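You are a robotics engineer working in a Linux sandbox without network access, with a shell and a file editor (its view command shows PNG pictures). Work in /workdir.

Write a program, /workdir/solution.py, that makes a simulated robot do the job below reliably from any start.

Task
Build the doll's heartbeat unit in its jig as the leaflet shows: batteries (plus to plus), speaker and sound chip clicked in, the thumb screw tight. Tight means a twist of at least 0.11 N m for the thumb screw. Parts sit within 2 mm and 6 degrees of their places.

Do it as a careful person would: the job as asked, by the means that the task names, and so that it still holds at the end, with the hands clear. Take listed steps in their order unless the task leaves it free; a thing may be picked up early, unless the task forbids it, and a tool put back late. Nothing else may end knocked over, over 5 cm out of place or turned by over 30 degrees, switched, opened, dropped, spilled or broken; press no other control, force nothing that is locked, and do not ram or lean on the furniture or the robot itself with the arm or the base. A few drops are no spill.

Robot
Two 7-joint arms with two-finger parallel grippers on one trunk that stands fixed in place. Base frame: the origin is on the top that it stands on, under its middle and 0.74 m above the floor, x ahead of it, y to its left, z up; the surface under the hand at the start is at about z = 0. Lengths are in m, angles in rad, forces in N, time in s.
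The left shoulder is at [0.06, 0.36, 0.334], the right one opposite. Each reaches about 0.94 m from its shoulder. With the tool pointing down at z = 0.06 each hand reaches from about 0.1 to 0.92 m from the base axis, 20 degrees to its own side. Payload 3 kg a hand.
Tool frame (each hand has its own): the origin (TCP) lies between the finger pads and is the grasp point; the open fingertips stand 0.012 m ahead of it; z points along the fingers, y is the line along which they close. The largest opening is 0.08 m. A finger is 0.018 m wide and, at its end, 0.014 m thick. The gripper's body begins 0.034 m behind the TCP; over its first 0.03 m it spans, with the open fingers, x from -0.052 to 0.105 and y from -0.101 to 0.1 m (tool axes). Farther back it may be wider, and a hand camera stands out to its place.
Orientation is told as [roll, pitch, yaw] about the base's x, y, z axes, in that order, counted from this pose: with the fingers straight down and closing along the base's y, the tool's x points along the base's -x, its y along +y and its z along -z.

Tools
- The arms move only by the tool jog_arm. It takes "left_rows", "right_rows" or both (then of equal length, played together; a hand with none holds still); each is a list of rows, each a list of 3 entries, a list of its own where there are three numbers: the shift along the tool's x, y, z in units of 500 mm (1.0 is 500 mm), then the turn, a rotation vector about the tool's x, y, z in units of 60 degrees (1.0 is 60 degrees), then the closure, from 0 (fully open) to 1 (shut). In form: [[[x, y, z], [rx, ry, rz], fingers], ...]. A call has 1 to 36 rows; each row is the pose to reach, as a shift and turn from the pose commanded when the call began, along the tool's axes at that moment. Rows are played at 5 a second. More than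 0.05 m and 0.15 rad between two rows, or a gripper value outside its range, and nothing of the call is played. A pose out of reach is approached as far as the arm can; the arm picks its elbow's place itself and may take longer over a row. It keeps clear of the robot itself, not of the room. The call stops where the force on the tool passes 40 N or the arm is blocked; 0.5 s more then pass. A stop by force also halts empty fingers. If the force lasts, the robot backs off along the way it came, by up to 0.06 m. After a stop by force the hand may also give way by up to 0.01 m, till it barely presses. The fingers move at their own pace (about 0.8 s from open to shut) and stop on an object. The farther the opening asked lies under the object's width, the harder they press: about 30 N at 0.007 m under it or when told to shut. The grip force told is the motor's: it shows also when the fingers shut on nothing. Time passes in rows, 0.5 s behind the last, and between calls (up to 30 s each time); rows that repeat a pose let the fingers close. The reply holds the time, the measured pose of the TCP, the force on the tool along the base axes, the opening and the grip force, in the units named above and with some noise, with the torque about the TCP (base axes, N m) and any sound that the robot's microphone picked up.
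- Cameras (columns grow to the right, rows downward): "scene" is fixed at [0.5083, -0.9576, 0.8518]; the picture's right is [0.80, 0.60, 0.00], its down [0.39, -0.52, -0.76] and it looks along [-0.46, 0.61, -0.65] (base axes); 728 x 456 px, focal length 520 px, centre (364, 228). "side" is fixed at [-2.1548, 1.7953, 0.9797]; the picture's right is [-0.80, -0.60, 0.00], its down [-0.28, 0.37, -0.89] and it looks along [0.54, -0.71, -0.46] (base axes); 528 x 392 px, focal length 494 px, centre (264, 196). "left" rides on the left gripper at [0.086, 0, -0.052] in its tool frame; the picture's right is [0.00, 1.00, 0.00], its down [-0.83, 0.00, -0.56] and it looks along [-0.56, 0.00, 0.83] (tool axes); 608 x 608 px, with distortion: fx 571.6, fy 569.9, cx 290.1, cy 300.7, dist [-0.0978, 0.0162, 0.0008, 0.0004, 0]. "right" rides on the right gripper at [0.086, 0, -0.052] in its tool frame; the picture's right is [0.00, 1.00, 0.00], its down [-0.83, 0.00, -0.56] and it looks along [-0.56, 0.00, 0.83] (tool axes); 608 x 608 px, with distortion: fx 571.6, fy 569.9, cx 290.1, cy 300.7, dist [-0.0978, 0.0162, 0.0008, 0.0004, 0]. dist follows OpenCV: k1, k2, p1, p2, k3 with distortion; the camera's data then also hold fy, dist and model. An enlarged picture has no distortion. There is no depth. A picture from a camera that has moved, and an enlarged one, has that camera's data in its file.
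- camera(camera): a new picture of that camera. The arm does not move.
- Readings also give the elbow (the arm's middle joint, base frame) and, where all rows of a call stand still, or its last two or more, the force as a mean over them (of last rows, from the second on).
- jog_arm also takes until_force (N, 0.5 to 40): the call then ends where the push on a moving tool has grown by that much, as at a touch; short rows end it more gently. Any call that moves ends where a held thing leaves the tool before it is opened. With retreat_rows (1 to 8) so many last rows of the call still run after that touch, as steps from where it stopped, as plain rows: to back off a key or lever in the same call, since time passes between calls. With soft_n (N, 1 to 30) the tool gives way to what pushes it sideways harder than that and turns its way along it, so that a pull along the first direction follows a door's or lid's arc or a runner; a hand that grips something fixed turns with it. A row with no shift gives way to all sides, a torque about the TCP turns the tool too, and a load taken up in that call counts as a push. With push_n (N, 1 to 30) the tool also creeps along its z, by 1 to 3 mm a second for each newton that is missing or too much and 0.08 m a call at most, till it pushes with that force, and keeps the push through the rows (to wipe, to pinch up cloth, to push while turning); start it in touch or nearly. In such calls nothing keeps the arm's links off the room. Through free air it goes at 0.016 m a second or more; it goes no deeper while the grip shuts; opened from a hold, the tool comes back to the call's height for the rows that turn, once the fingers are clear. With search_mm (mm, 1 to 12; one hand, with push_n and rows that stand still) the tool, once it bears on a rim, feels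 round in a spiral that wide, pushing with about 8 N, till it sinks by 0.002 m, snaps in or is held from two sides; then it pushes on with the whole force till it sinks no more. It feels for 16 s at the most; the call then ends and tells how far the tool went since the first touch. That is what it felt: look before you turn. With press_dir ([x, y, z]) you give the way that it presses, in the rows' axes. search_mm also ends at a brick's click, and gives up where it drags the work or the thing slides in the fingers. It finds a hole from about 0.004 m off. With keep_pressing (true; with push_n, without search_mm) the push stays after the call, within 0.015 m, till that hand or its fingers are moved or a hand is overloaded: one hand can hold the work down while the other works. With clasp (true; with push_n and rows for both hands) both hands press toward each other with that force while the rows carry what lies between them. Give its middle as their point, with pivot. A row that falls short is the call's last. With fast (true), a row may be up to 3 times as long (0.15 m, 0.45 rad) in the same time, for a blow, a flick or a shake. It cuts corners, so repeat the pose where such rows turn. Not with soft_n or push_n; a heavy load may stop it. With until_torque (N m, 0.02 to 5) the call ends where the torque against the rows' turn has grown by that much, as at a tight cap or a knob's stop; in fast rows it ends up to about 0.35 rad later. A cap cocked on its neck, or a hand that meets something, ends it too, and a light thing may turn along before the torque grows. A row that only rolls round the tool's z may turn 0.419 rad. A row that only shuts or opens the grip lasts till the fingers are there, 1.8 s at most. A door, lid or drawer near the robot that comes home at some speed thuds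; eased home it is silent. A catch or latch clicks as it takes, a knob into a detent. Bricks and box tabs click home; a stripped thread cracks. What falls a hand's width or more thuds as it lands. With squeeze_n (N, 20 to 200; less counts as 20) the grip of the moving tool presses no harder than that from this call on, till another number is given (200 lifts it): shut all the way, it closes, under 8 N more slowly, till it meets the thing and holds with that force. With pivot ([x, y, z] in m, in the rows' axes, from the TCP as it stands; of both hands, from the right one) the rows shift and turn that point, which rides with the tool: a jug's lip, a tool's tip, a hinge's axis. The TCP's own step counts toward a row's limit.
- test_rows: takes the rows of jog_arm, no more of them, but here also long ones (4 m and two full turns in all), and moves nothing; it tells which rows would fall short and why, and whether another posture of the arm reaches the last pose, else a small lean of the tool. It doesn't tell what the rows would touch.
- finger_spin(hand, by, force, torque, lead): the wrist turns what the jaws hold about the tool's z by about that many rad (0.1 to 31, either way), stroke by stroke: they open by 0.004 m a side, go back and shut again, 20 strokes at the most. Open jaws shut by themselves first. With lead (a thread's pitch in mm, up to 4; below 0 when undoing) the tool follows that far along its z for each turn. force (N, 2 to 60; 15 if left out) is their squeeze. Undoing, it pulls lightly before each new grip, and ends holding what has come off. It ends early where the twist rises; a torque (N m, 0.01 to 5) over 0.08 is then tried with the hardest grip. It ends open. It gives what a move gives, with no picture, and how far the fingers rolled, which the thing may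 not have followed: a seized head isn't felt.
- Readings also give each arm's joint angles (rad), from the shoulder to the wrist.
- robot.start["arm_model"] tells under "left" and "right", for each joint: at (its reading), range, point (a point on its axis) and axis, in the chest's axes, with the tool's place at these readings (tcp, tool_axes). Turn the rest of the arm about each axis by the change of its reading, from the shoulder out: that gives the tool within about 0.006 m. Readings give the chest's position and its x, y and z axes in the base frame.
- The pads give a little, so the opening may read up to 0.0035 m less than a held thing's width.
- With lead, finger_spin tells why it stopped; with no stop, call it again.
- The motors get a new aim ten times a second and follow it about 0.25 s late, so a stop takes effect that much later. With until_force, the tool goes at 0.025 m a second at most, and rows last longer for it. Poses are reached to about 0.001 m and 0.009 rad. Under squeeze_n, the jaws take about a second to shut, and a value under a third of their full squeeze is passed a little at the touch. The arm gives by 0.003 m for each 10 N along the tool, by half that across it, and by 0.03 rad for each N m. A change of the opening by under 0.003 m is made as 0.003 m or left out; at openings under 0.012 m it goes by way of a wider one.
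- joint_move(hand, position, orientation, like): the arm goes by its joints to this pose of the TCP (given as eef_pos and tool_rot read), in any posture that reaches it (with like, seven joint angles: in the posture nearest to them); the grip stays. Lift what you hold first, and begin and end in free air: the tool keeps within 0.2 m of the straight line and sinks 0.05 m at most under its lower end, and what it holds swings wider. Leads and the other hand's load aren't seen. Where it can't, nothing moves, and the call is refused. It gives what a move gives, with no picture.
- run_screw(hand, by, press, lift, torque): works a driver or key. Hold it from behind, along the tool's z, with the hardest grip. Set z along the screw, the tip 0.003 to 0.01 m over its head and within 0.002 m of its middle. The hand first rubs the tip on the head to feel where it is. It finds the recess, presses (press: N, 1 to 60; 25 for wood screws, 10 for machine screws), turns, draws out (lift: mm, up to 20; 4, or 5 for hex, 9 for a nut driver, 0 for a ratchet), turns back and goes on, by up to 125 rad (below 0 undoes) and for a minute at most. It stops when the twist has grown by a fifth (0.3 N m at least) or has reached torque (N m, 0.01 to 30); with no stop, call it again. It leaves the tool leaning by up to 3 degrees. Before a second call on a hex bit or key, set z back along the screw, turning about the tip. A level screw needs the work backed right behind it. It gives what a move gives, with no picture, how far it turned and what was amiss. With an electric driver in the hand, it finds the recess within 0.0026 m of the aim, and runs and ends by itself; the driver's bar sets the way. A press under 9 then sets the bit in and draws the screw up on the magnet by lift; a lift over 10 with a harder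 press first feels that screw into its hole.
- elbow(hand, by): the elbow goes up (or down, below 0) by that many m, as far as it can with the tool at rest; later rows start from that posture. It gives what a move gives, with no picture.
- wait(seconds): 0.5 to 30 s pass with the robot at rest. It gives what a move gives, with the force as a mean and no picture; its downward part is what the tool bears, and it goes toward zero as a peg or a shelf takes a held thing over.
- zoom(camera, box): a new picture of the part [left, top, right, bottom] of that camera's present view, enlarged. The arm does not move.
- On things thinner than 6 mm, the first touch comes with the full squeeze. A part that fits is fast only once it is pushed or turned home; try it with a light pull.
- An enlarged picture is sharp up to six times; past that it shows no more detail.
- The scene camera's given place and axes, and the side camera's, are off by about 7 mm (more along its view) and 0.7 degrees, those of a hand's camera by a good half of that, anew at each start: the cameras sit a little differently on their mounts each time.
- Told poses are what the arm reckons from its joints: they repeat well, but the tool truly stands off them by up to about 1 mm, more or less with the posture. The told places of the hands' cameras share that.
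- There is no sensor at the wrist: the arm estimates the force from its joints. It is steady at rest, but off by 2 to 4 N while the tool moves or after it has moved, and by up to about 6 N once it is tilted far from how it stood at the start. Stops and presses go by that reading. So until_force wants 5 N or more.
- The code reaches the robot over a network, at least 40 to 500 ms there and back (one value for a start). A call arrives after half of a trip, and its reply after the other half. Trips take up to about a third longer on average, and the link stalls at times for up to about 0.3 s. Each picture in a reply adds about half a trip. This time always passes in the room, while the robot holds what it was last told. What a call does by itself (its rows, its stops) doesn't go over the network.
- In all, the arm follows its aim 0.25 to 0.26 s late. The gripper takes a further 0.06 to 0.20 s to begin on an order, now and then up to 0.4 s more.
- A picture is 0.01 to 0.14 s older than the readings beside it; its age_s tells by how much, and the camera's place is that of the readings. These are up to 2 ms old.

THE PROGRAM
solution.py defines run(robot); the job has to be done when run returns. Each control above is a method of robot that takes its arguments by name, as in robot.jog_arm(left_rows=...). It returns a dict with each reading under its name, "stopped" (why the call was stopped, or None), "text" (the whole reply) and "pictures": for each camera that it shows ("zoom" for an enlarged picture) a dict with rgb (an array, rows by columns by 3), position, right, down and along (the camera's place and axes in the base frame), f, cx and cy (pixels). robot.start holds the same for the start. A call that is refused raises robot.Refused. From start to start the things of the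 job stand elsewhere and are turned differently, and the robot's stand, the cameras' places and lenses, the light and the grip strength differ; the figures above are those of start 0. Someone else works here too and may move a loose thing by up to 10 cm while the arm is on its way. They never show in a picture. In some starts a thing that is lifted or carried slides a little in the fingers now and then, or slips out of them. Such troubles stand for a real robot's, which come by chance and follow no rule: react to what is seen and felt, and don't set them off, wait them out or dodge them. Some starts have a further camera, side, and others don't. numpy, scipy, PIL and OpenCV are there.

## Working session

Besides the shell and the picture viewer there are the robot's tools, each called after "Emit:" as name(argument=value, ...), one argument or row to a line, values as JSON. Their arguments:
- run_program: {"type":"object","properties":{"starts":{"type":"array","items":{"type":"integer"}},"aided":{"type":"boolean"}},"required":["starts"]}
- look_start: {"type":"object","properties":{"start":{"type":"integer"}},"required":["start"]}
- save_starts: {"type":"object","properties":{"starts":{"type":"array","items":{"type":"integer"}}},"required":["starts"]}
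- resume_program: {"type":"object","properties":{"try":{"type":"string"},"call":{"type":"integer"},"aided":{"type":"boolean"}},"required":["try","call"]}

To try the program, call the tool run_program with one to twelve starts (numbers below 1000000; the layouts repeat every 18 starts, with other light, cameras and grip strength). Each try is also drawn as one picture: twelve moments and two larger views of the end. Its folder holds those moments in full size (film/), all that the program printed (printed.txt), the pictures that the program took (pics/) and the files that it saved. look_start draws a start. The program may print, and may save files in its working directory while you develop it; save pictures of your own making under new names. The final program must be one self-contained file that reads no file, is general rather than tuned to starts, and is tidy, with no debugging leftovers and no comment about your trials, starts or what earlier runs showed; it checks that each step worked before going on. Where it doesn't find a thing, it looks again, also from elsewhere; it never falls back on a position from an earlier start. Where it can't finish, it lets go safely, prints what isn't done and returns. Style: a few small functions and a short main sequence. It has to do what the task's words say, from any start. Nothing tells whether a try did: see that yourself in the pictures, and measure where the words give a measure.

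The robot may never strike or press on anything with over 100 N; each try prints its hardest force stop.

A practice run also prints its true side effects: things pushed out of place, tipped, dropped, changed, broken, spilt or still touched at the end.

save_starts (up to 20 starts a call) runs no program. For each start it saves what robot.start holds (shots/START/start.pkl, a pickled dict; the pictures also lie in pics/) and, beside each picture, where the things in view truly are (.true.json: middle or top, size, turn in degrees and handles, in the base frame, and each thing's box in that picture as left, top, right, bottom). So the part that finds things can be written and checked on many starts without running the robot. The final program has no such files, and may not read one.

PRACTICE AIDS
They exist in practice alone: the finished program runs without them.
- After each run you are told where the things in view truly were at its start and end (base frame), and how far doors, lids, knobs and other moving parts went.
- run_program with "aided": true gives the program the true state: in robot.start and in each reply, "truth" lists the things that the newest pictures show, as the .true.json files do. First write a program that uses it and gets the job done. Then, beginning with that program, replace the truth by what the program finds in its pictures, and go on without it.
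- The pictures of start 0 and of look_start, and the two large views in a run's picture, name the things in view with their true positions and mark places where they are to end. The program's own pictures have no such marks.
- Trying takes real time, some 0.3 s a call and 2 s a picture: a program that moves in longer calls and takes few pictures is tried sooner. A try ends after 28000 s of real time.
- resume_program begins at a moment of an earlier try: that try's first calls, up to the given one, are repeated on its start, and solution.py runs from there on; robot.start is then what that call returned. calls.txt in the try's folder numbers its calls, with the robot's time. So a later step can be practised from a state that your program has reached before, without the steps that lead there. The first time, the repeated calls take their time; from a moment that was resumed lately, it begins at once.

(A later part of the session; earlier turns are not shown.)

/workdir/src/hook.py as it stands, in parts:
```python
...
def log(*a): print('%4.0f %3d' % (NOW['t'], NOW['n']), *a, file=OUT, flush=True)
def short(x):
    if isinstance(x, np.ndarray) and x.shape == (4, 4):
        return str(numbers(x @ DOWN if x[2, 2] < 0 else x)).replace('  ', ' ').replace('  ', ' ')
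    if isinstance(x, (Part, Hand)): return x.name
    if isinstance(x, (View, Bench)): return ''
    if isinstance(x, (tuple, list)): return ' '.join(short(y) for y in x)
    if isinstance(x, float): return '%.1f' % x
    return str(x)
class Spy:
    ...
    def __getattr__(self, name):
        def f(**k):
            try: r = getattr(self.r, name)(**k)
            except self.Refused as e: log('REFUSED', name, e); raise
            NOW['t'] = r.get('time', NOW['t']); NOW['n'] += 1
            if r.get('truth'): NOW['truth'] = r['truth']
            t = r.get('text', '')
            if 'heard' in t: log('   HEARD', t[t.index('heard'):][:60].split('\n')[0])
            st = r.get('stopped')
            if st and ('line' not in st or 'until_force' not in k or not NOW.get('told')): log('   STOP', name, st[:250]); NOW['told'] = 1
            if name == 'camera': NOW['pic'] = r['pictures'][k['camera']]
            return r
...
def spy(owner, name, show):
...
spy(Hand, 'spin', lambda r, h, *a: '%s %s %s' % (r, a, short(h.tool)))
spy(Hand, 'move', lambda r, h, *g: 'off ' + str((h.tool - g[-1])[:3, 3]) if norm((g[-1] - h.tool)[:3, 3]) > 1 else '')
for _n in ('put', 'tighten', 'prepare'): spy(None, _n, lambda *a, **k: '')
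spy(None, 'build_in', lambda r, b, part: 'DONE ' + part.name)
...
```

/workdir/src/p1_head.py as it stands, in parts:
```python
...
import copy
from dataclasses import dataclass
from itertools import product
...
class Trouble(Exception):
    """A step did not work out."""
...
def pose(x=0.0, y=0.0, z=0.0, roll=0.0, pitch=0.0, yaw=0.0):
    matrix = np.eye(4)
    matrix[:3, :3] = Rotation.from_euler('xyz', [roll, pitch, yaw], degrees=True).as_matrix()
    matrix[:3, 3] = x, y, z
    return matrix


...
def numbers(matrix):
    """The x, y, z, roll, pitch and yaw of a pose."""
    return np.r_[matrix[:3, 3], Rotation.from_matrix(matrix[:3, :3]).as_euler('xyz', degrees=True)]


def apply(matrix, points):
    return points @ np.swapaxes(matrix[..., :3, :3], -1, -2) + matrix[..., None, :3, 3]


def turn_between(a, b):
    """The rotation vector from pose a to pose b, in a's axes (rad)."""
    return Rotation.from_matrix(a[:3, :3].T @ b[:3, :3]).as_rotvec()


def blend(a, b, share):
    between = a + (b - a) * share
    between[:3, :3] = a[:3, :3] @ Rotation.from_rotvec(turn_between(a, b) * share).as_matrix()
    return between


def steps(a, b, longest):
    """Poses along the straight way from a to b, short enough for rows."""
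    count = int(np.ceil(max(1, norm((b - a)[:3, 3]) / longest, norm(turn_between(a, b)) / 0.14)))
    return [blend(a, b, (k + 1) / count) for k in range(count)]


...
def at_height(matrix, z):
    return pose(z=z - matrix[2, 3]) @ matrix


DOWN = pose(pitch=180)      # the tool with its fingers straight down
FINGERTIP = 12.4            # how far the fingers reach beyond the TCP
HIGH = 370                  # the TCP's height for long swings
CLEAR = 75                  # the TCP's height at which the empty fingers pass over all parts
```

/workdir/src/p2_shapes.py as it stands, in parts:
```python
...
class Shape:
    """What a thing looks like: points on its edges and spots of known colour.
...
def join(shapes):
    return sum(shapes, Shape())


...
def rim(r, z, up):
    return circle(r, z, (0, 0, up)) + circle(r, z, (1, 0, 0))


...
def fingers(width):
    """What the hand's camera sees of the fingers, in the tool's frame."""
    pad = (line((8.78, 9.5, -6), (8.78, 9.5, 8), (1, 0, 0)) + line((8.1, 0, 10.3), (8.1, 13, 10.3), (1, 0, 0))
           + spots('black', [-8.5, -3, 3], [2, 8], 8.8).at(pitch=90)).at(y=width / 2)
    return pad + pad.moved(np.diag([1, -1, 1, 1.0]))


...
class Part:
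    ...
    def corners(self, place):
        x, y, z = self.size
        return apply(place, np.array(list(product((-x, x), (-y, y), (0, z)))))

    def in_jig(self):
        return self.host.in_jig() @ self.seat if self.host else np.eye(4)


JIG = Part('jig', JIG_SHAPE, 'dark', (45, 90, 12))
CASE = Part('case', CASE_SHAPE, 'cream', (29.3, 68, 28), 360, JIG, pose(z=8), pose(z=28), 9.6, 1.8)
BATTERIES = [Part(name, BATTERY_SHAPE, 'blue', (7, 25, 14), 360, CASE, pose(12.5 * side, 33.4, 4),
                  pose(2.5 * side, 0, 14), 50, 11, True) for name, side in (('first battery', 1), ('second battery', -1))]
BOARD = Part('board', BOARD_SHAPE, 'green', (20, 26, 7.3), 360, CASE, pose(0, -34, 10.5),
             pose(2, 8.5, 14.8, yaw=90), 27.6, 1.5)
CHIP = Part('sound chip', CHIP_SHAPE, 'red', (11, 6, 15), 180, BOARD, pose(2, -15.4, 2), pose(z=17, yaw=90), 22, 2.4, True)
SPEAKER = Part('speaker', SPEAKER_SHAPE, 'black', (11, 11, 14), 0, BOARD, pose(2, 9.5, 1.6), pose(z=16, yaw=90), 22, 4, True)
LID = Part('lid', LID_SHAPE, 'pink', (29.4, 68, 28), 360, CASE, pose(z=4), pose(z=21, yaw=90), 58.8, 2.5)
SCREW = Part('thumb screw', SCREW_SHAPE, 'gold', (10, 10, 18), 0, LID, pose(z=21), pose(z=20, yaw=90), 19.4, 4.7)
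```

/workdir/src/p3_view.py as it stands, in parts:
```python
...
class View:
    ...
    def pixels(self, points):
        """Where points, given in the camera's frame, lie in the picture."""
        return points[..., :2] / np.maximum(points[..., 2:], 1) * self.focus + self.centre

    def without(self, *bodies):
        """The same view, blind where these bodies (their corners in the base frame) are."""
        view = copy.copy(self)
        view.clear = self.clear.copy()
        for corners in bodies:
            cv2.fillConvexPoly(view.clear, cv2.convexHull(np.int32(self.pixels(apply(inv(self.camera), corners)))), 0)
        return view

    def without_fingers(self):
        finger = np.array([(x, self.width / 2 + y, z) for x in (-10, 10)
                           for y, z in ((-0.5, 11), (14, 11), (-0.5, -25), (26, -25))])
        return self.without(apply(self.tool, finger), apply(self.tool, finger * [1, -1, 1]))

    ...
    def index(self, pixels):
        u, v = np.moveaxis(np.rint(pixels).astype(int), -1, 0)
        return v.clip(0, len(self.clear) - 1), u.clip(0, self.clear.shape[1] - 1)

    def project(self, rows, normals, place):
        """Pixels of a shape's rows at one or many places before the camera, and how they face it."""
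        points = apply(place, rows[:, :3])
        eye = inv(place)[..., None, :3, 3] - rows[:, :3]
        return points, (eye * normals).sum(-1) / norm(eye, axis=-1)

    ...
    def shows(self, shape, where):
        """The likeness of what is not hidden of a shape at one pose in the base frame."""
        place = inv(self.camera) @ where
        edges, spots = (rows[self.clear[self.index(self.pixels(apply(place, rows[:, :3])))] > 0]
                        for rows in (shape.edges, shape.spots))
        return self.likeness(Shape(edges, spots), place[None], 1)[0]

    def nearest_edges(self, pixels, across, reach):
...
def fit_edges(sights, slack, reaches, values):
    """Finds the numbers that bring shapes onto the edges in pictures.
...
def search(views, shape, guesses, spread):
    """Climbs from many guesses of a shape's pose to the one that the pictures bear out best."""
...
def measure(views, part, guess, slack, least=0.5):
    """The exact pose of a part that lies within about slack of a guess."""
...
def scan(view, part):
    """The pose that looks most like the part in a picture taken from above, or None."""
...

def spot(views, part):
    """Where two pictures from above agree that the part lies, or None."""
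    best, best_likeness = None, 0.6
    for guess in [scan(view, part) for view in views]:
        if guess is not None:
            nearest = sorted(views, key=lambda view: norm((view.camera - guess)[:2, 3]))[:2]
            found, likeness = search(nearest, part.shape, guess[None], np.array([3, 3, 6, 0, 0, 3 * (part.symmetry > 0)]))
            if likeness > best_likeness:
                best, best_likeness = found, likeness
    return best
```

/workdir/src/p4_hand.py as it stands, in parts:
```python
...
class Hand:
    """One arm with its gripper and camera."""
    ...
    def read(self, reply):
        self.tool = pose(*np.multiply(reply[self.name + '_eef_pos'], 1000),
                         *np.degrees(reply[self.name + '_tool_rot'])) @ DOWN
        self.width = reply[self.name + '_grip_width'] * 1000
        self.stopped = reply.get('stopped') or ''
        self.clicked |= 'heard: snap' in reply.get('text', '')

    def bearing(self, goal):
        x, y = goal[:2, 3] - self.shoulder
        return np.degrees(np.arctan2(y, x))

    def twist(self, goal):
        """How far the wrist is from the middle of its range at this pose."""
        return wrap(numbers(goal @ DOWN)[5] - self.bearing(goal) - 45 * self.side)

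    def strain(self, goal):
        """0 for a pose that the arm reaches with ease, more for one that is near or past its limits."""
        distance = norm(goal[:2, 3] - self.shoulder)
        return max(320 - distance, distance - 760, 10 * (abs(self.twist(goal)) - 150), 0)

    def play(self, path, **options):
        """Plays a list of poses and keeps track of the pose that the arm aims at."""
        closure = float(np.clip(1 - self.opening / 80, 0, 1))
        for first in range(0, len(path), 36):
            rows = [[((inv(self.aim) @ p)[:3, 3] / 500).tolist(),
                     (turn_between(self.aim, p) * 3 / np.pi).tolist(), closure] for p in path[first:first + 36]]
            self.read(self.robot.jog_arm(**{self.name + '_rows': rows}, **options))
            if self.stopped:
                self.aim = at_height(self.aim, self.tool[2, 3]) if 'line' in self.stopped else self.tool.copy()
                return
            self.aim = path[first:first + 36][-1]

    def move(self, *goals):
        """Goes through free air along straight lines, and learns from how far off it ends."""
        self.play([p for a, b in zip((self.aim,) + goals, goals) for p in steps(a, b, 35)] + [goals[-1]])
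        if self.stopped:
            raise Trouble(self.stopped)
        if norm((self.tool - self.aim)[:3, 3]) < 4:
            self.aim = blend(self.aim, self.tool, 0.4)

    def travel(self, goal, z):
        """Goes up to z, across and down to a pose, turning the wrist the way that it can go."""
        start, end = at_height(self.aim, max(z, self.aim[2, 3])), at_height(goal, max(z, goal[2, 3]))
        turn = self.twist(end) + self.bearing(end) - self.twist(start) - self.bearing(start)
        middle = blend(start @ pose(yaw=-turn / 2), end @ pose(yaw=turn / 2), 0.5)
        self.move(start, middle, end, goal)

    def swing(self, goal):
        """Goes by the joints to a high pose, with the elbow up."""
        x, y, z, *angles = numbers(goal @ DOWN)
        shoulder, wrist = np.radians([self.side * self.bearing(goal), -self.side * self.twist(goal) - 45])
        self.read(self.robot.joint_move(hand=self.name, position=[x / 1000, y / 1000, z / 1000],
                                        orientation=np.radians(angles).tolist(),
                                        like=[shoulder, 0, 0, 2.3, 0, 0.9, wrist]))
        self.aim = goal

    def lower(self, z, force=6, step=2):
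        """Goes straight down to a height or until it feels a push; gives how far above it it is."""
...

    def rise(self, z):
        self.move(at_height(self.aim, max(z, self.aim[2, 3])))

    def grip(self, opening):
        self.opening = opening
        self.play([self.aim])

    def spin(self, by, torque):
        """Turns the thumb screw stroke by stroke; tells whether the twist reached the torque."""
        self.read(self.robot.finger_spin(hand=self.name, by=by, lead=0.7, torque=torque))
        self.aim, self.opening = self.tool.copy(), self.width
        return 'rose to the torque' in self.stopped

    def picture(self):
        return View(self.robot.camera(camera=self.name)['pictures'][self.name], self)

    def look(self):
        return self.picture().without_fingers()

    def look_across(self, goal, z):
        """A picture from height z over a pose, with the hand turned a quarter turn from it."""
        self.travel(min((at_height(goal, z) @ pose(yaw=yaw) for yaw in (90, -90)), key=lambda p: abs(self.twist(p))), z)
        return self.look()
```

```bash
cd /workdir/src; python - <<'EOF'
s=open('p4_hand.py').read()
a=s.index('    def strain'); b=s.index('    def play')
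s=s[:a]+'''    def strain(self, goal):
        """0 for an easy pose; more near the arm's limits, or with the camera far out by the leaflet."""
        distance = norm(goal[:2, 3] - self.shoulder)
        return (max(320 - distance, distance - 760, 10 * (abs(self.twist(goal)) - 150), 0)
                + max((goal @ self.mount)[0, 3] - 420, 0))

'''+s[b:]
a=s.index('    def move'); b=s.index('    def swing')
s=s[:a]+'''    def move(self, *goals):
        """Goes through free air along straight lines, and learns from how far off it ends."""
        self.play([p for a, b in zip((self.aim,) + goals, goals) for p in steps(a, b, 35)] + [goals[-1]])
        if self.stopped or norm((self.tool - self.aim)[:3, 3]) > 4:
            self.aim = self.tool.copy()
            raise Trouble(f'the {self.name} arm did not get through')
        self.aim = blend(self.aim, self.tool, 0.4)

    def travel(self, goal, z=0):
        """Goes up to z, round the shoulder and down to a pose, turning the wrist the way that it can go."""
        start, end = at_height(self.aim, max(z, self.aim[2, 3])), at_height(goal, max(z, goal[2, 3]))
        sweep, turn = self.bearing(end) - self.bearing(start), self.twist(end) - self.twist(start)

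        def swept(tool, share):
            return pose(*self.shoulder, yaw=sweep * share) @ pose(*-self.shoulder) @ tool @ pose(yaw=-turn * share)

        shares = np.linspace(0, 1, 2 + int(max(abs(sweep) / 15, abs(turn) / 90)))
        self.move(*[blend(swept(start, share), swept(end, share - 1), share) for share in shares], goal)

'''+s[b:]
s=s.replace('''        self.aim = goal

    def lower''','''        self.aim = self.tool.copy()
        if self.stopped:
            raise Trouble(f'the {self.name} arm did not get through')

    def lower''')
s=s.replace('''    def rise(''','''    def feel(self):
        """Feels round with a light push until what the hand holds sinks in."""
        self.play([self.aim] * 2, push_n=8, search_mm=2)
        self.aim = self.tool.copy()

    def rise(''')
s=s.replace("key=lambda p: abs(self.twist(p))), z)","key=self.strain), z)")
s=s.replace('''        return (max(320 - distance, distance - 760, 10 * (abs(self.twist(goal)) - 150), 0)
                + max((goal @ self.mount)[0, 3] - 420, 0))''','''        twist, outreach = abs(self.twist(goal)), (goal @ self.mount)[0, 3]
        return max(320 - distance, distance - 760, 10 * (twist - 150), twist / 50) + max(outreach - 420, 0)''')
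s=s.replace('"""0 for an easy pose; more near','"""Little for an easy pose; more near')
open('p4_hand.py','w').write(s)

s=open('p3_view.py').read()
a=s.index('def spot(')
s=s[:a]+'''def spot(views, part):
    """Where the pictures from above agree best that the part lies, and how alike it looks there."""
    best = None, 0
    for guess in [scan(view, part) for view in views]:
        showing = [] if guess is None else [view for view in views if view.sees(guess[:3, 3])]
        if len(showing) > 1:
            found = search(showing, part.shape, guess[None], np.array([3, 3, 6, 0, 0, 3 * (part.symmetry > 0)]))
            best = max(best, found, key=lambda pair: pair[1])
    return best
'''
s=s.replace('''    def project(''','''    def sees(self, points):
        return self.clear[self.index(self.pixels(apply(inv(self.camera), points)))] > 0

    def project(''')
s=s.replace('''        place = inv(self.camera) @ where
        edges, spots = (rows[self.clear[self.index(self.pixels(apply(place, rows[:, :3])))] > 0]
                        for rows in (shape.edges, shape.spots))
        return self.likeness(Shape(edges, spots), place[None], 1)[0]
''','''        edges, spots = (rows[self.sees(apply(where, rows[:, :3]))] for rows in (shape.edges, shape.spots))
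        return self.likeness(Shape(edges, spots), inv(self.camera) @ where[None], 1)[0]
''')
open('p3_view.py','w').write(s)

s=open('p2_shapes.py').read()
s=s.replace("BOARD, pose(2, 9.5, 1.6)","BOARD, pose(2, 9.5, 2.3)").replace("pose(z=16, yaw=90), 22, 4, True","pose(z=16, yaw=90), 22, 3, True")
s=s.replace("BATTERIES = [","CASE_BY_SIDES = replace(CASE, grasp=pose(z=13.4, yaw=90), width=58.6)\nBATTERIES = [")
open('p2_shapes.py','w').write(s)
s=open('p1_head.py').read()
s=s.replace("import dataclass","import dataclass, replace")
open('p1_head.py','w').write(s)
EOF
cat > p5_main.py <<'EOF'


# ---------------------------------------------------------------- the bench

class Bench:
    """The two hands, of which one at a time is over the work, and what is known of the work."""

    def __init__(self, robot):
        self.right, self.left = self.hands = Hand(robot, 'right'), Hand(robot, 'left')
        self.hand, self.jig = self.left, None
        self.views, self.built = [], []

    def call(self, hand):
        """Brings a hand over the work, in a fresh posture; the other one makes room first."""
        self.hand.rise(HIGH)
        if self.hand is not hand:
            self.hand.swing(self.hand.rest)
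        self.hand = hand
        hand.swing(pose(330, -80, HIGH, yaw=90 * hand.side) @ DOWN)

    def survey(self, x, z):
        """Takes a row of overlapping pictures from straight above."""
        self.right.opening = 80
        self.call(self.right)
        self.views = []
        for y in -120, 40, 160, -280, -440:
            self.right.swing(pose(x, y, z, roll=180, yaw=180) @ inv(self.right.mount))
            self.views.append(self.right.look())

    def find(self, part):
        """Roughly where a part lies; takes new pictures, also from elsewhere, if the last ones do not show it."""
        twins = [other.corners(self.jig @ other.in_jig()) for other in self.built if other.shape is part.shape]
        for station in None, (290, 460), (350, 420), (250, 400):
            if station:
                self.survey(*station)
            found, likeness = spot([view.without(*twins) for view in self.views], part)
            if likeness > 0.62:
                return found
        raise Trouble(f'the {part.name} is nowhere to be seen')


def calibrate(bench, hand):
    """Finds how a camera sits on its hand, from its own fingers and the jig seen from all sides."""
    bench.call(hand)
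    hand.opening, views = 44, [hand.picture()]
    for z, yaw in (100, 0), (100, 170), (100, 90), (170, 90):
        hand.travel(bench.jig @ pose(z=z, yaw=yaw * hand.side) @ DOWN)
        views.append(hand.picture())
    views, last, pads = views[1:], views[-1], fingers(hand.width)
    hand.mount = inv(search([last], pads, last.tool[None], np.array([5, 3, 4, 0, 0, 0]))[0]) @ last.camera
    jig = at_height(search(views[::-1], JIG.shape, bench.jig[None], np.array([6, 6, 1, 0, 0, 1]))[0], 0)
    sights = [(view, pads, lambda d: inv(hand.mount @ pose(*d[6:]))) for view in views]
    sights += [(view.without_fingers(), JIG.shape,
                lambda d, view=view: inv(view.camera @ pose(*d[6:])) @ jig @ pose(*d[:6])) for view in views]
    slack = np.array([3, 3, 0.7, 0.05, 0.05, 1, 2, 2, 2, 0.5, 0.5, 0.5])
    values, share = fit_edges(sights, slack, (8, 6, 4, 3, 2, 2), np.zeros(12))
    hand.mount, bench.jig = hand.mount @ pose(*values[6:]), jig @ pose(*values[:6])
    return share > 0.7


def prepare(bench):
    bench.right.rise(HIGH)
    bench.jig = at_height(bench.find(JIG), 0)
    for hand in bench.hands:
        if not any(calibrate(bench, hand) for _ in range(3)):
            raise Trouble(f'the {hand.name} camera does not make out the jig')


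# ---------------------------------------------------------------- one part

def choose(bench, part, place):
    """Calls the hand that best reaches both a part and its seat; gives the way to hold the part."""
    seat = bench.jig @ part.in_jig()
    ways = [(hand, place @ pose(yaw=turn), part.grasp @ pose(yaw=flip) @ DOWN) for hand in bench.hands
            for turn in range(0, 360, part.symmetry or 30) for flip in (0, 180)]

    def cost(way):
        hand, turned, grasp = way
        return (hand.strain(turned @ grasp) + hand.strain(seat @ grasp) + 10 * (hand is not bench.hand)
                + 3 * norm(turn_between(turned, seat)))

    hand, place, grasp = min(ways, key=cost)
    if hand is not bench.hand or hand.aim[2, 3] > 250:
        bench.call(hand)
    return hand, place, grasp


def look_at_seat(hand, seat, grasp):
    """Two pictures of a seat from different sides, the last as the hand will come to it."""
    hand.opening = 80
    first = hand.look_across(seat @ grasp, 100)
    hand.travel(at_height(seat @ grasp, CLEAR))
    return [first, hand.look()]


def measure_seat(bench, part, grasp):
    covers = [other.corners(bench.jig @ other.in_jig()) for other in bench.built
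              if other.in_jig()[2, 3] > part.host.in_jig()[2, 3]]
    views = [view.without(*covers) for view in look_at_seat(bench.hand, bench.jig @ part.in_jig(), grasp)]
    return measure(views, part.host, bench.jig @ part.host.in_jig(), [1, 1, 0.5, 0.1, 0.1, 1]) @ part.seat


def take(hand, part, place, grasp, tilt):
    """Closes in on a part, grips it and gives its pose in the hand."""
    hand.opening = part.width + 12
    views = [hand.look_across(place @ grasp, (place @ grasp)[2, 3] + 85)]
    place = measure(views, part, place, [5, 5, 5, tilt, tilt, 5])
    hand.travel(pose(z=24) @ place @ grasp, (place @ grasp)[2, 3] + 70)
    place = measure(views + [hand.look()], part, place, [1.5, 1.5, 1.5, tilt, tilt, 1.5])
    hand.move(pose(z=20) @ place @ grasp)
    if hand.lower((place @ grasp)[2, 3], step=3) > 3:
        raise Trouble(f'the fingers do not get round the {part.name}')
    hand.grip(0)
    if abs(hand.width + 1.3 - part.width) > 2:
        raise Trouble(f'the fingers missed the {part.name}')
    shift = numbers(inv(hand.tool) @ place @ grasp)
    return pose(shift[0], 0, shift[2]) @ inv(grasp)


def check_hold(hand, part, held):
    """The part's pose in the hand, after what it may have slid."""
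    view = hand.look()
    seen = measure([view], part, view.tool @ held @ pose(z=-2), [0.1, 0.1, 3, 0.3, 0.3, 0.3], 0.4)
    return pose(z=(inv(view.tool) @ seen - held)[2, 3]) @ held


def put(hand, part, held, seat):
    """Carries a part over and lowers it into its seat, feeling for the way in if it stays on the rim."""
    for dx, dy in (0, 0), (0, 0), (0.7, 0), (-0.7, 0), (0, 0.7), (0, -0.7):
        over = at_height(pose(dx, dy) @ seat, 50) @ inv(held)
        hand.travel(over, over[2, 3])
        held = check_hold(hand, part, held)
        hand.move(pose(z=-4) @ over)
        home = (seat @ inv(held))[2, 3]
        hand.lower(home - 1.5, step=1.5)
        if part is CASE or 'left the tool' in hand.stopped:     # its post gives too little hold to feel with
            return
        if part.entered < hand.tool[2, 3] - home < 8:
            hand.feel()
        if hand.tool[2, 3] - home < part.entered:
            return
    raise Trouble(f'the {part.name} does not go into its seat')


def let_go(hand):
    hand.grip(hand.width + 10)
    hand.rise(CLEAR)


def press(hand, part, seat, grasp):
    """Pushes a part home with the shut fingertips, a little harder each time, until it clicks."""
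    top = seat[2, 3] + part.size[2] + FINGERTIP
    over = seat @ grasp
    over[:3, 3] = seat[0, 3], seat[1, 3], top + 15
    hand.grip(0)
    hand.move(over)
    for force in 12, 20, 28, 34:
        hand.lower(top - 20, force, 1)
        if hand.clicked:
            break
    hand.rise(CLEAR)


def tighten(hand):
    if not any(hand.spin(15, 0.15) for _ in range(4)):
        raise Trouble('the thumb screw does not get tight')
    hand.spin(3, 0.18)


def check_home(hand, part, seat, grasp):
    off = numbers(inv(seat) @ measure(look_at_seat(hand, seat, grasp), part, seat, [1.5, 1.5, 2, 2, 2, 2]))
    if norm(off[:2]) > 1.8 or off[2] > 1.3 or norm(off[3:]) > 4:
        raise Trouble(f'the {part.name} is not home')


def build_in(bench, part):
    seat = None
    for attempt in range(8):
        place = bench.find(part)
        bench.views = [view.without(part.corners(place)) for view in bench.views]
        on_seat = seat is not None and norm((place - seat)[:2, 3]) < 80
        way = CASE_BY_SIDES if part is CASE and on_seat else part
        try:
            hand, place, grasp = choose(bench, way, place)
            if not on_seat:
                seat = measure_seat(bench, part, grasp)
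            held = take(hand, way, place, grasp, 3 if attempt else 0.3)
            hand.clicked = False
            put(hand, way, held, seat)
            if part is SCREW:
                tighten(hand)
            let_go(hand)
            if part.clicks:
                press(hand, part, seat, grasp)
            check_home(hand, part, seat, grasp)
            bench.built.append(part)
            return
        except Trouble:
            let_go(bench.hand)
            bench.views = []
    raise Trouble(f'the {part.name} would not go in')


def run(robot):
    bench = Bench(robot)
    parts = [CASE, *BATTERIES, BOARD, CHIP, SPEAKER, LID, SCREW]
    try:
        prepare(bench)
        for part in parts:
            build_in(bench, part)
    except (Trouble, robot.Refused) as trouble:
        print(f'Stopped, as {trouble}. Not built in:', ', '.join(p.name for p in parts if p not in bench.built))
    bench.hand.rise(200)
EOF
python - <<'EOF'
s=open('hook.py').read()
s=s.replace("for _n in ('put', 'tighten', 'prepare')","spy(None, 'spot', lambda r, v, part: '%s %.2f' % (part.name, r[1]) if v else '')\nspy(Hand, 'feel', lambda r, h: short(h.tool) + h.stopped[28:60])\nfor _n in ('put', 'tighten', 'prepare', 'check_home')")
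s=s.replace("if st and ('line' not in st or 'until_force' not in k or not NOW.get('told')): log('   STOP', name, st[:250]); NOW['told'] = 1","if st and 'line' not in st and 'sank' not in st and 'rose to' not in st: log('   STOP', name, st[:150])\n            if 'short' in t or 'reach' in t: log('   SHORT', [x for x in t.split('\\n') if 'short' in x or 'reach' in x], r.get('left_joint angles'), r.get('right_joint angles'))")
s=s.replace("> 1 else '')","> 1.5 else '')")
open('hook.py','w').write(s)
EOF
./build hook.py
```

```text
835 ../solution.py
```

Emit:
run_program(
  starts=[39,1,2,9,3,7],
  aided=true,
)

```text
start 39: the program ran to its end; ended at 577 s after 233 calls; force stops 0; side effects: none; picture: runs/022_start39/film.png
truly, at the start (base frame, m): heartbeat case middle [0.354, 0.141, 0.014], turned -103.0 degrees; circuit board middle [0.326, -0.217, 0.018], turned -88.0 degrees; heartbeat lid middle [0.236, 0.155, 0.014], turned -77.0 degrees; battery middle [0.318, -0.305, 0.013], turned -90.0 degrees; battery middle [0.362, -0.305, 0.013], turned -90.0 degrees; speaker middle [0.222, -0.195, 0.007], turned -107.0 degrees; sound chip middle [0.2, -0.004, 0.019], turned -90.0 degrees; thumb screw middle [0.2, -0.037, 0.015], turned -90.0 degrees; leaflet middle [0.554, 0.0, 0.133], turned -86.0 degrees; hollow doll leg middle [0.309, 0.312, 0.016], turned -90.0 degrees; hollow doll head middle [0.31, 0.395, 0.031], turned -90.0 degrees
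truly, at the end (base frame, m): heartbeat case middle [0.29, -0.06, 0.022], turned -90.0 degrees; circuit board middle [0.289, -0.094, 0.022], turned -90.0 degrees; heartbeat lid middle [0.289, -0.06, 0.026], turned -90.0 degrees; battery middle [0.277, -0.027, 0.019], turned -90.0 degrees; battery middle [0.302, -0.027, 0.019], turned -90.0 degrees; speaker middle [0.291, -0.084, 0.028], turned -106.0 degrees; sound chip middle [0.291, -0.109, 0.028], turned -90.0 degrees; thumb screw middle [0.29, -0.06, 0.042], turned -108.0 degrees; leaflet middle [0.554, 0.0, 0.133], turned -86.0 degrees; yellow weight middle [0.228, 0.54, 0.016], turned -90.0 degrees; leaflet middle [0.569, 0.66, 0.133], turned -90.0 degrees; yellow plug middle [0.172, 0.526, 0.01], turned -90.0 degrees; hollow doll leg middle [0.309, 0.312, 0.016], turned -90.0 degrees; hollow doll head middle [0.31, 0.395, 0.031], turned -90.0 degrees

start 1: the program ran to its end; ended at 672 s after 269 calls; force stops 0; side effects: none; picture: runs/022_start1/film.png
truly, at the start (base frame, m): heartbeat case middle [0.325, 0.145, 0.014], turned -72.0 degrees; circuit board middle [0.35, -0.218, 0.018], turned -84.0 degrees; heartbeat lid middle [0.198, 0.12, 0.014], turned -115.0 degrees; battery middle [0.318, -0.305, 0.013], turned -90.0 degrees; battery middle [0.362, -0.305, 0.013], turned -90.0 degrees; speaker middle [0.148, -0.127, 0.007], turned -108.0 degrees; leaflet middle [0.558, -0.046, 0.133], turned -95.0 degrees; hollow doll leg middle [0.309, 0.312, 0.016], turned -90.0 degrees; hollow doll head middle [0.31, 0.395, 0.031], turned -90.0 degrees
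truly, at the end (base frame, m): heartbeat case middle [0.29, -0.06, 0.022], turned -90.0 degrees; circuit board middle [0.29, -0.094, 0.022], turned -89.0 degrees; heartbeat lid middle [0.29, -0.06, 0.026], turned -90.0 degrees; battery middle [0.277, -0.027, 0.019], turned -90.0 degrees; battery middle [0.302, -0.027, 0.019], turned -90.0 degrees; speaker middle [0.292, -0.085, 0.028], turned -108.0 degrees; sound chip middle [0.293, -0.11, 0.028], turned -89.0 degrees; thumb screw middle [0.29, -0.06, 0.042], turned -107.0 degrees; leaflet middle [0.558, -0.046, 0.133], turned -95.0 degrees; leaflet middle [0.569, 0.66, 0.133], turned -90.0 degrees; hollow doll leg middle [0.309, 0.312, 0.016], turned -90.0 degrees; hollow doll arm middle [0.31, 0.915, 0.016], turned -90.0 degrees; hollow doll head middle [0.31, 0.395, 0.031], turned -90.0 degrees

start 2: the program ran to its end; ended at 662 s after 258 calls; force stops 0; side effects: none; picture: runs/022_start2/film.png
truly, at the start (base frame, m): heartbeat case middle [0.331, 0.182, 0.014], turned -68.0 degrees; circuit board middle [0.34, -0.22, 0.018], turned -90.0 degrees; heartbeat lid middle [0.108, 0.061, 0.014], turned -97.0 degrees; battery middle [0.318, -0.305, 0.013], turned -90.0 degrees; battery middle [0.362, -0.305, 0.013], turned -90.0 degrees; speaker middle [0.148, -0.112, 0.007], turned -87.0 degrees; leaflet middle [0.559, -0.009, 0.133], turned -87.0 degrees; hollow doll leg middle [0.309, 0.312, 0.016], turned -90.0 degrees
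truly, at the end (base frame, m): heartbeat case middle [0.29, -0.06, 0.022], turned -90.0 degrees; circuit board middle [0.29, -0.094, 0.022], turned -89.0 degrees; heartbeat lid middle [0.29, -0.06, 0.026], turned -90.0 degrees; battery middle [0.302, -0.026, 0.019], turned -90.0 degrees; battery middle [0.277, -0.027, 0.019], turned -90.0 degrees; speaker middle [0.292, -0.085, 0.028], turned -86.0 degrees; sound chip middle [0.293, -0.11, 0.028], turned -89.0 degrees; thumb screw middle [0.29, -0.06, 0.042], turned -105.0 degrees; leaflet middle [0.559, -0.009, 0.133], turned -87.0 degrees; leaflet middle [0.569, 0.66, 0.133], turned -90.0 degrees; hollow doll leg middle [0.309, 0.312, 0.016], turned -90.0 degrees; hollow doll head middle [0.31, 0.395, 0.031], turned -90.0 degrees

start 9: the program ran to its end; ended at 643 s after 323 calls; force stops 0; side effects: none; picture: runs/022_start9/film.png
truly, at the start (base frame, m): heartbeat case middle [0.477, -0.01, 0.014], turned -65.0 degrees; circuit board middle [0.395, -0.372, 0.018], turned -89.0 degrees; heartbeat lid middle [0.143, -0.114, 0.014], turned -128.0 degrees; battery middle [0.368, -0.455, 0.013], turned -90.0 degrees; battery middle [0.412, -0.455, 0.013], turned -90.0 degrees; leaflet middle [0.569, -0.333, 0.133], turned -89.0 degrees; hollow doll leg middle [0.359, 0.162, 0.016], turned -90.0 degrees
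truly, at the end (base frame, m): heartbeat case middle [0.34, -0.209, 0.022], turned -90.0 degrees; circuit board middle [0.339, -0.243, 0.022], turned -89.0 degrees; heartbeat lid middle [0.143, -0.114, 0.014], turned -128.0 degrees; battery middle [0.327, -0.176, 0.019], turned -90.0 degrees; battery middle [0.352, -0.176, 0.019], turned -90.0 degrees; speaker middle [0.341, -0.233, 0.028], turned -65.0 degrees; sound chip middle [0.342, -0.258, 0.028], turned -89.0 degrees
Stopped, as it found no way there; nothing moved. Not built in: speaker, lid, thumb screw

start 3: the program ran to its end; ended at 1169 s after 507 calls; force stops 0; side effects: none; picture: runs/022_start3/film.png
truly, at the start (base frame, m): heartbeat case middle [0.354, 0.141, 0.014], turned -103.0 degrees; circuit board middle [0.326, -0.217, 0.018], turned -88.0 degrees; heartbeat lid middle [0.236, 0.155, 0.014], turned -77.0 degrees; battery middle [0.318, -0.305, 0.013], turned -90.0 degrees; battery middle [0.362, -0.305, 0.013], turned -90.0 degrees; speaker middle [0.222, -0.195, 0.007], turned -107.0 degrees; sound chip middle [0.2, -0.004, 0.019], turned -90.0 degrees; thumb screw middle [0.2, -0.037, 0.015], turned -90.0 degrees; leaflet middle [0.554, 0.0, 0.133], turned -86.0 degrees; hollow doll leg middle [0.309, 0.312, 0.016], turned -90.0 degrees
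truly, at the end (base frame, m): heartbeat case middle [0.29, -0.06, 0.022], turned -90.0 degrees; circuit board middle [0.29, -0.094, 0.022], turned -89.0 degrees; heartbeat lid middle [0.29, -0.061, 0.026], turned -90.0 degrees; battery middle [0.302, -0.027, 0.019], turned -90.0 degrees; battery middle [0.277, -0.027, 0.019], turned -90.0 degrees; speaker middle [0.293, -0.085, 0.027], turned 104.0 degrees; sound chip middle [0.293, -0.11, 0.028], turned -89.0 degrees; thumb screw middle [0.29, -0.06, 0.042], turned -101.0 degrees; leaflet middle [0.569, 0.66, 0.133], turned -90.0 degrees; hollow doll head middle [0.31, 0.395, 0.031], turned -90.0 degrees
Stopped, as the thumb screw would not go in. Not built in: thumb screw

start 7: the program ran to its end; ended at 676 s after 324 calls; force stops 0; side effects: none; picture: runs/022_start7/film.png
truly, at the start (base frame, m): heartbeat case middle [0.342, 0.142, 0.014], turned -90.0 degrees; circuit board middle [0.342, -0.223, 0.018], turned -92.0 degrees; heartbeat lid middle [0.213, 0.128, 0.014], turned -66.0 degrees; battery middle [0.318, -0.305, 0.013], turned -90.0 degrees; battery middle [0.362, -0.305, 0.013], turned -90.0 degrees; speaker middle [0.215, -0.083, 0.007], turned -85.0 degrees; sound chip middle [0.2, -0.004, 0.019], turned -90.0 degrees; thumb screw middle [0.2, -0.037, 0.015], turned -90.0 degrees; leaflet middle [0.551, -0.046, 0.133], turned -87.0 degrees; hollow doll leg middle [0.309, 0.312, 0.016], turned -90.0 degrees
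truly, at the end (base frame, m): heartbeat case middle [0.29, -0.06, 0.022], turned -90.0 degrees; circuit board middle [0.29, -0.094, 0.022], turned -90.0 degrees; heartbeat lid middle [0.213, 0.128, 0.014], turned -66.0 degrees; battery middle [0.278, -0.027, 0.019], turned -90.0 degrees; battery middle [0.303, -0.027, 0.019], turned -90.0 degrees; speaker middle [0.215, -0.083, 0.007], turned -85.0 degrees; sound chip middle [0.292, -0.11, 0.028], turned -90.0 degrees; thumb screw middle [0.2, -0.037, 0.015], turned -90.0 degrees; leaflet middle [0.551, -0.046, 0.133], turned -87.0 degrees; yellow weight middle [0.228, 0.54, 0.016], turned -90.0 degrees; leaflet middle [0.569, 0.66, 0.133], turned -90.0 degrees; hollow doll arm middle [0.31, 0.915, 0.016], turned -90.0 degrees; hollow doll head middle [0.31, 0.395, 0.031], turned -90.0 degrees; hollow doll leg middle [0.309, 0.312, 0.016], turned -90.0 degrees
Stopped, as the speaker would not go in. Not built in: speaker, lid, thumb screw
```

```bash
cd /workdir; cat > dev/s <<'EOF'
#!/bin/bash
# summary of a batch
cd /workdir/runs; b=${1:-$(ls -d * | tail -1 | cut -c1-3)}
for d in ${b}_*; do echo "== $d: done $(grep -c 'DONE' $d/out.txt) feel $(grep -c ' feel ' $d/out.txt) $(tail -1 $d/out.txt)"; egrep 'TROUBLE|STOP|SHORT|REFUSED|Error' $d/out.txt | sed 's/; the commanded.*//; s/jog_arm stopped in//; s/TROUBLE in //' | cut -c1-${2:-150} | head -${3:-10}; done
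EOF
chmod +x dev/s; dev/s
```

```text
== 022_start1: done 8 feel 1  672 269 END cpu 56
 380 182 check_home the speaker is not home (293 -84 21-35 y-19 t0)
== 022_start2: done 8 feel 0  662 258 END cpu 56
 422 196    STOP  row 6 (right hand): the held thing left the tool
 422 196 move the right arm did not get through
== 022_start3: done 7 feel 3 1169 507 END cpu 106
 125  58 check_home the case is not home (291 -60 8-40 y0 t4)
 451 205    STOP  row 4 (left hand): the held thing left the tool
 451 205 move the left arm did not get through
 617 272 move the right arm did not get through
 662 296    STOP  row 4 (right hand): the held thing left the tool
 662 296 move the right arm did not get through
 885 354 measure the thumb screw is not where it should be (290 -60 33-51 y-11 t0)
 921 374 measure the thumb screw is not where it should be (290 -60 33-51 y-11 t0)
 962 396 measure the thumb screw is not where it should be (290 -60 33-51 y-11 t0)
1004 418 measure the thumb screw is not where it should be (290 -60 33-51 y-11 t0)
== 022_start39: done 8 feel 1  577 233 END cpu 50
== 022_start7: done 5 feel 0  676 324 END cpu 70
 375 166 take the fingers do not get round the speaker (215 -83 0-14 y5 t0)
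 423 189 take the fingers do not get round the speaker (215 -83 0-14 y5 t0)
 465 211 take the fingers do not get round the speaker (215 -83 0-14 y5 t0)
 506 233 take the fingers do not get round the speaker (215 -83 0-14 y5 t0)
 548 255 take the fingers do not get round the speaker (215 -83 0-14 y5 t0)
 589 277 take the fingers do not get round the speaker (215 -83 0-14 y5 t0)
 631 299 take the fingers do not get round the speaker (215 -83 0-14 y5 t0)
 672 321 take the fingers do not get round the speaker (215 -83 0-14 y5 t0)
 674 323 build_in the speaker would not go in (215 -83 0-14 y5 t0)
== 022_start9: done 5 feel 3  643 322 END cpu 61
 117  58 check_home the case is not home (341 -210 8-40 y0 t4)
 443 222 check_home the speaker is not home (341 -234 21-35 y25 t0)
 491 247 take the fingers missed the speaker (341 -234 21-35 y24 t1)
 538 272 take the fingers missed the speaker (341 -234 21-35 y24 t1)
 611 304 move the left arm did not get through
 642 321 REFUSED joint_move it found no way there; nothing moved
```

```bash
cd /workdir; ls; ls src dev; wc -l src/p*.py src/hook.py
```

```text
__pycache__
dev
pics
runs
shots
solution.py
src
start0
dev:
cal3.pkl
ex1.py
ex10.py
ex11.py
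ex2.py
ex3.py
ex4.py
ex5.py
ex6.py
ex7.py
ex8.py
ex9.py
fitlib.py
g1.py
g10.py
g2.py
g3.py
g4.py
g5.py
g6.py
g7.py
g8.py
g9.py
kin.py
lib0.py
lib1.py
lib2.py
models.py
mont.py
moved.py
o
pl.pkl
pr.pkl
s
x1.pkl

src:
build
cal.pkl
collect.py
e1.py
e2.py
hook.py
off.py
p1_head.py
p2_shapes.py
p3_view.py
p4_hand.py
p4_old.py
p5_main.py
show.py
t1.py
t2.py
t3.py
t4.py
t4_0.pkl
t4_1.pkl
t4s.py
t5.py
t5_0.pkl
t5_1.pkl
t5s.py
t6.py
t7.py
   74 src/p1_head.py
  152 src/p2_shapes.py
  209 src/p3_view.py
  113 src/p4_hand.py
   78 src/p4_old.py
  213 src/p5_main.py
   74 src/hook.py
  913 total
```

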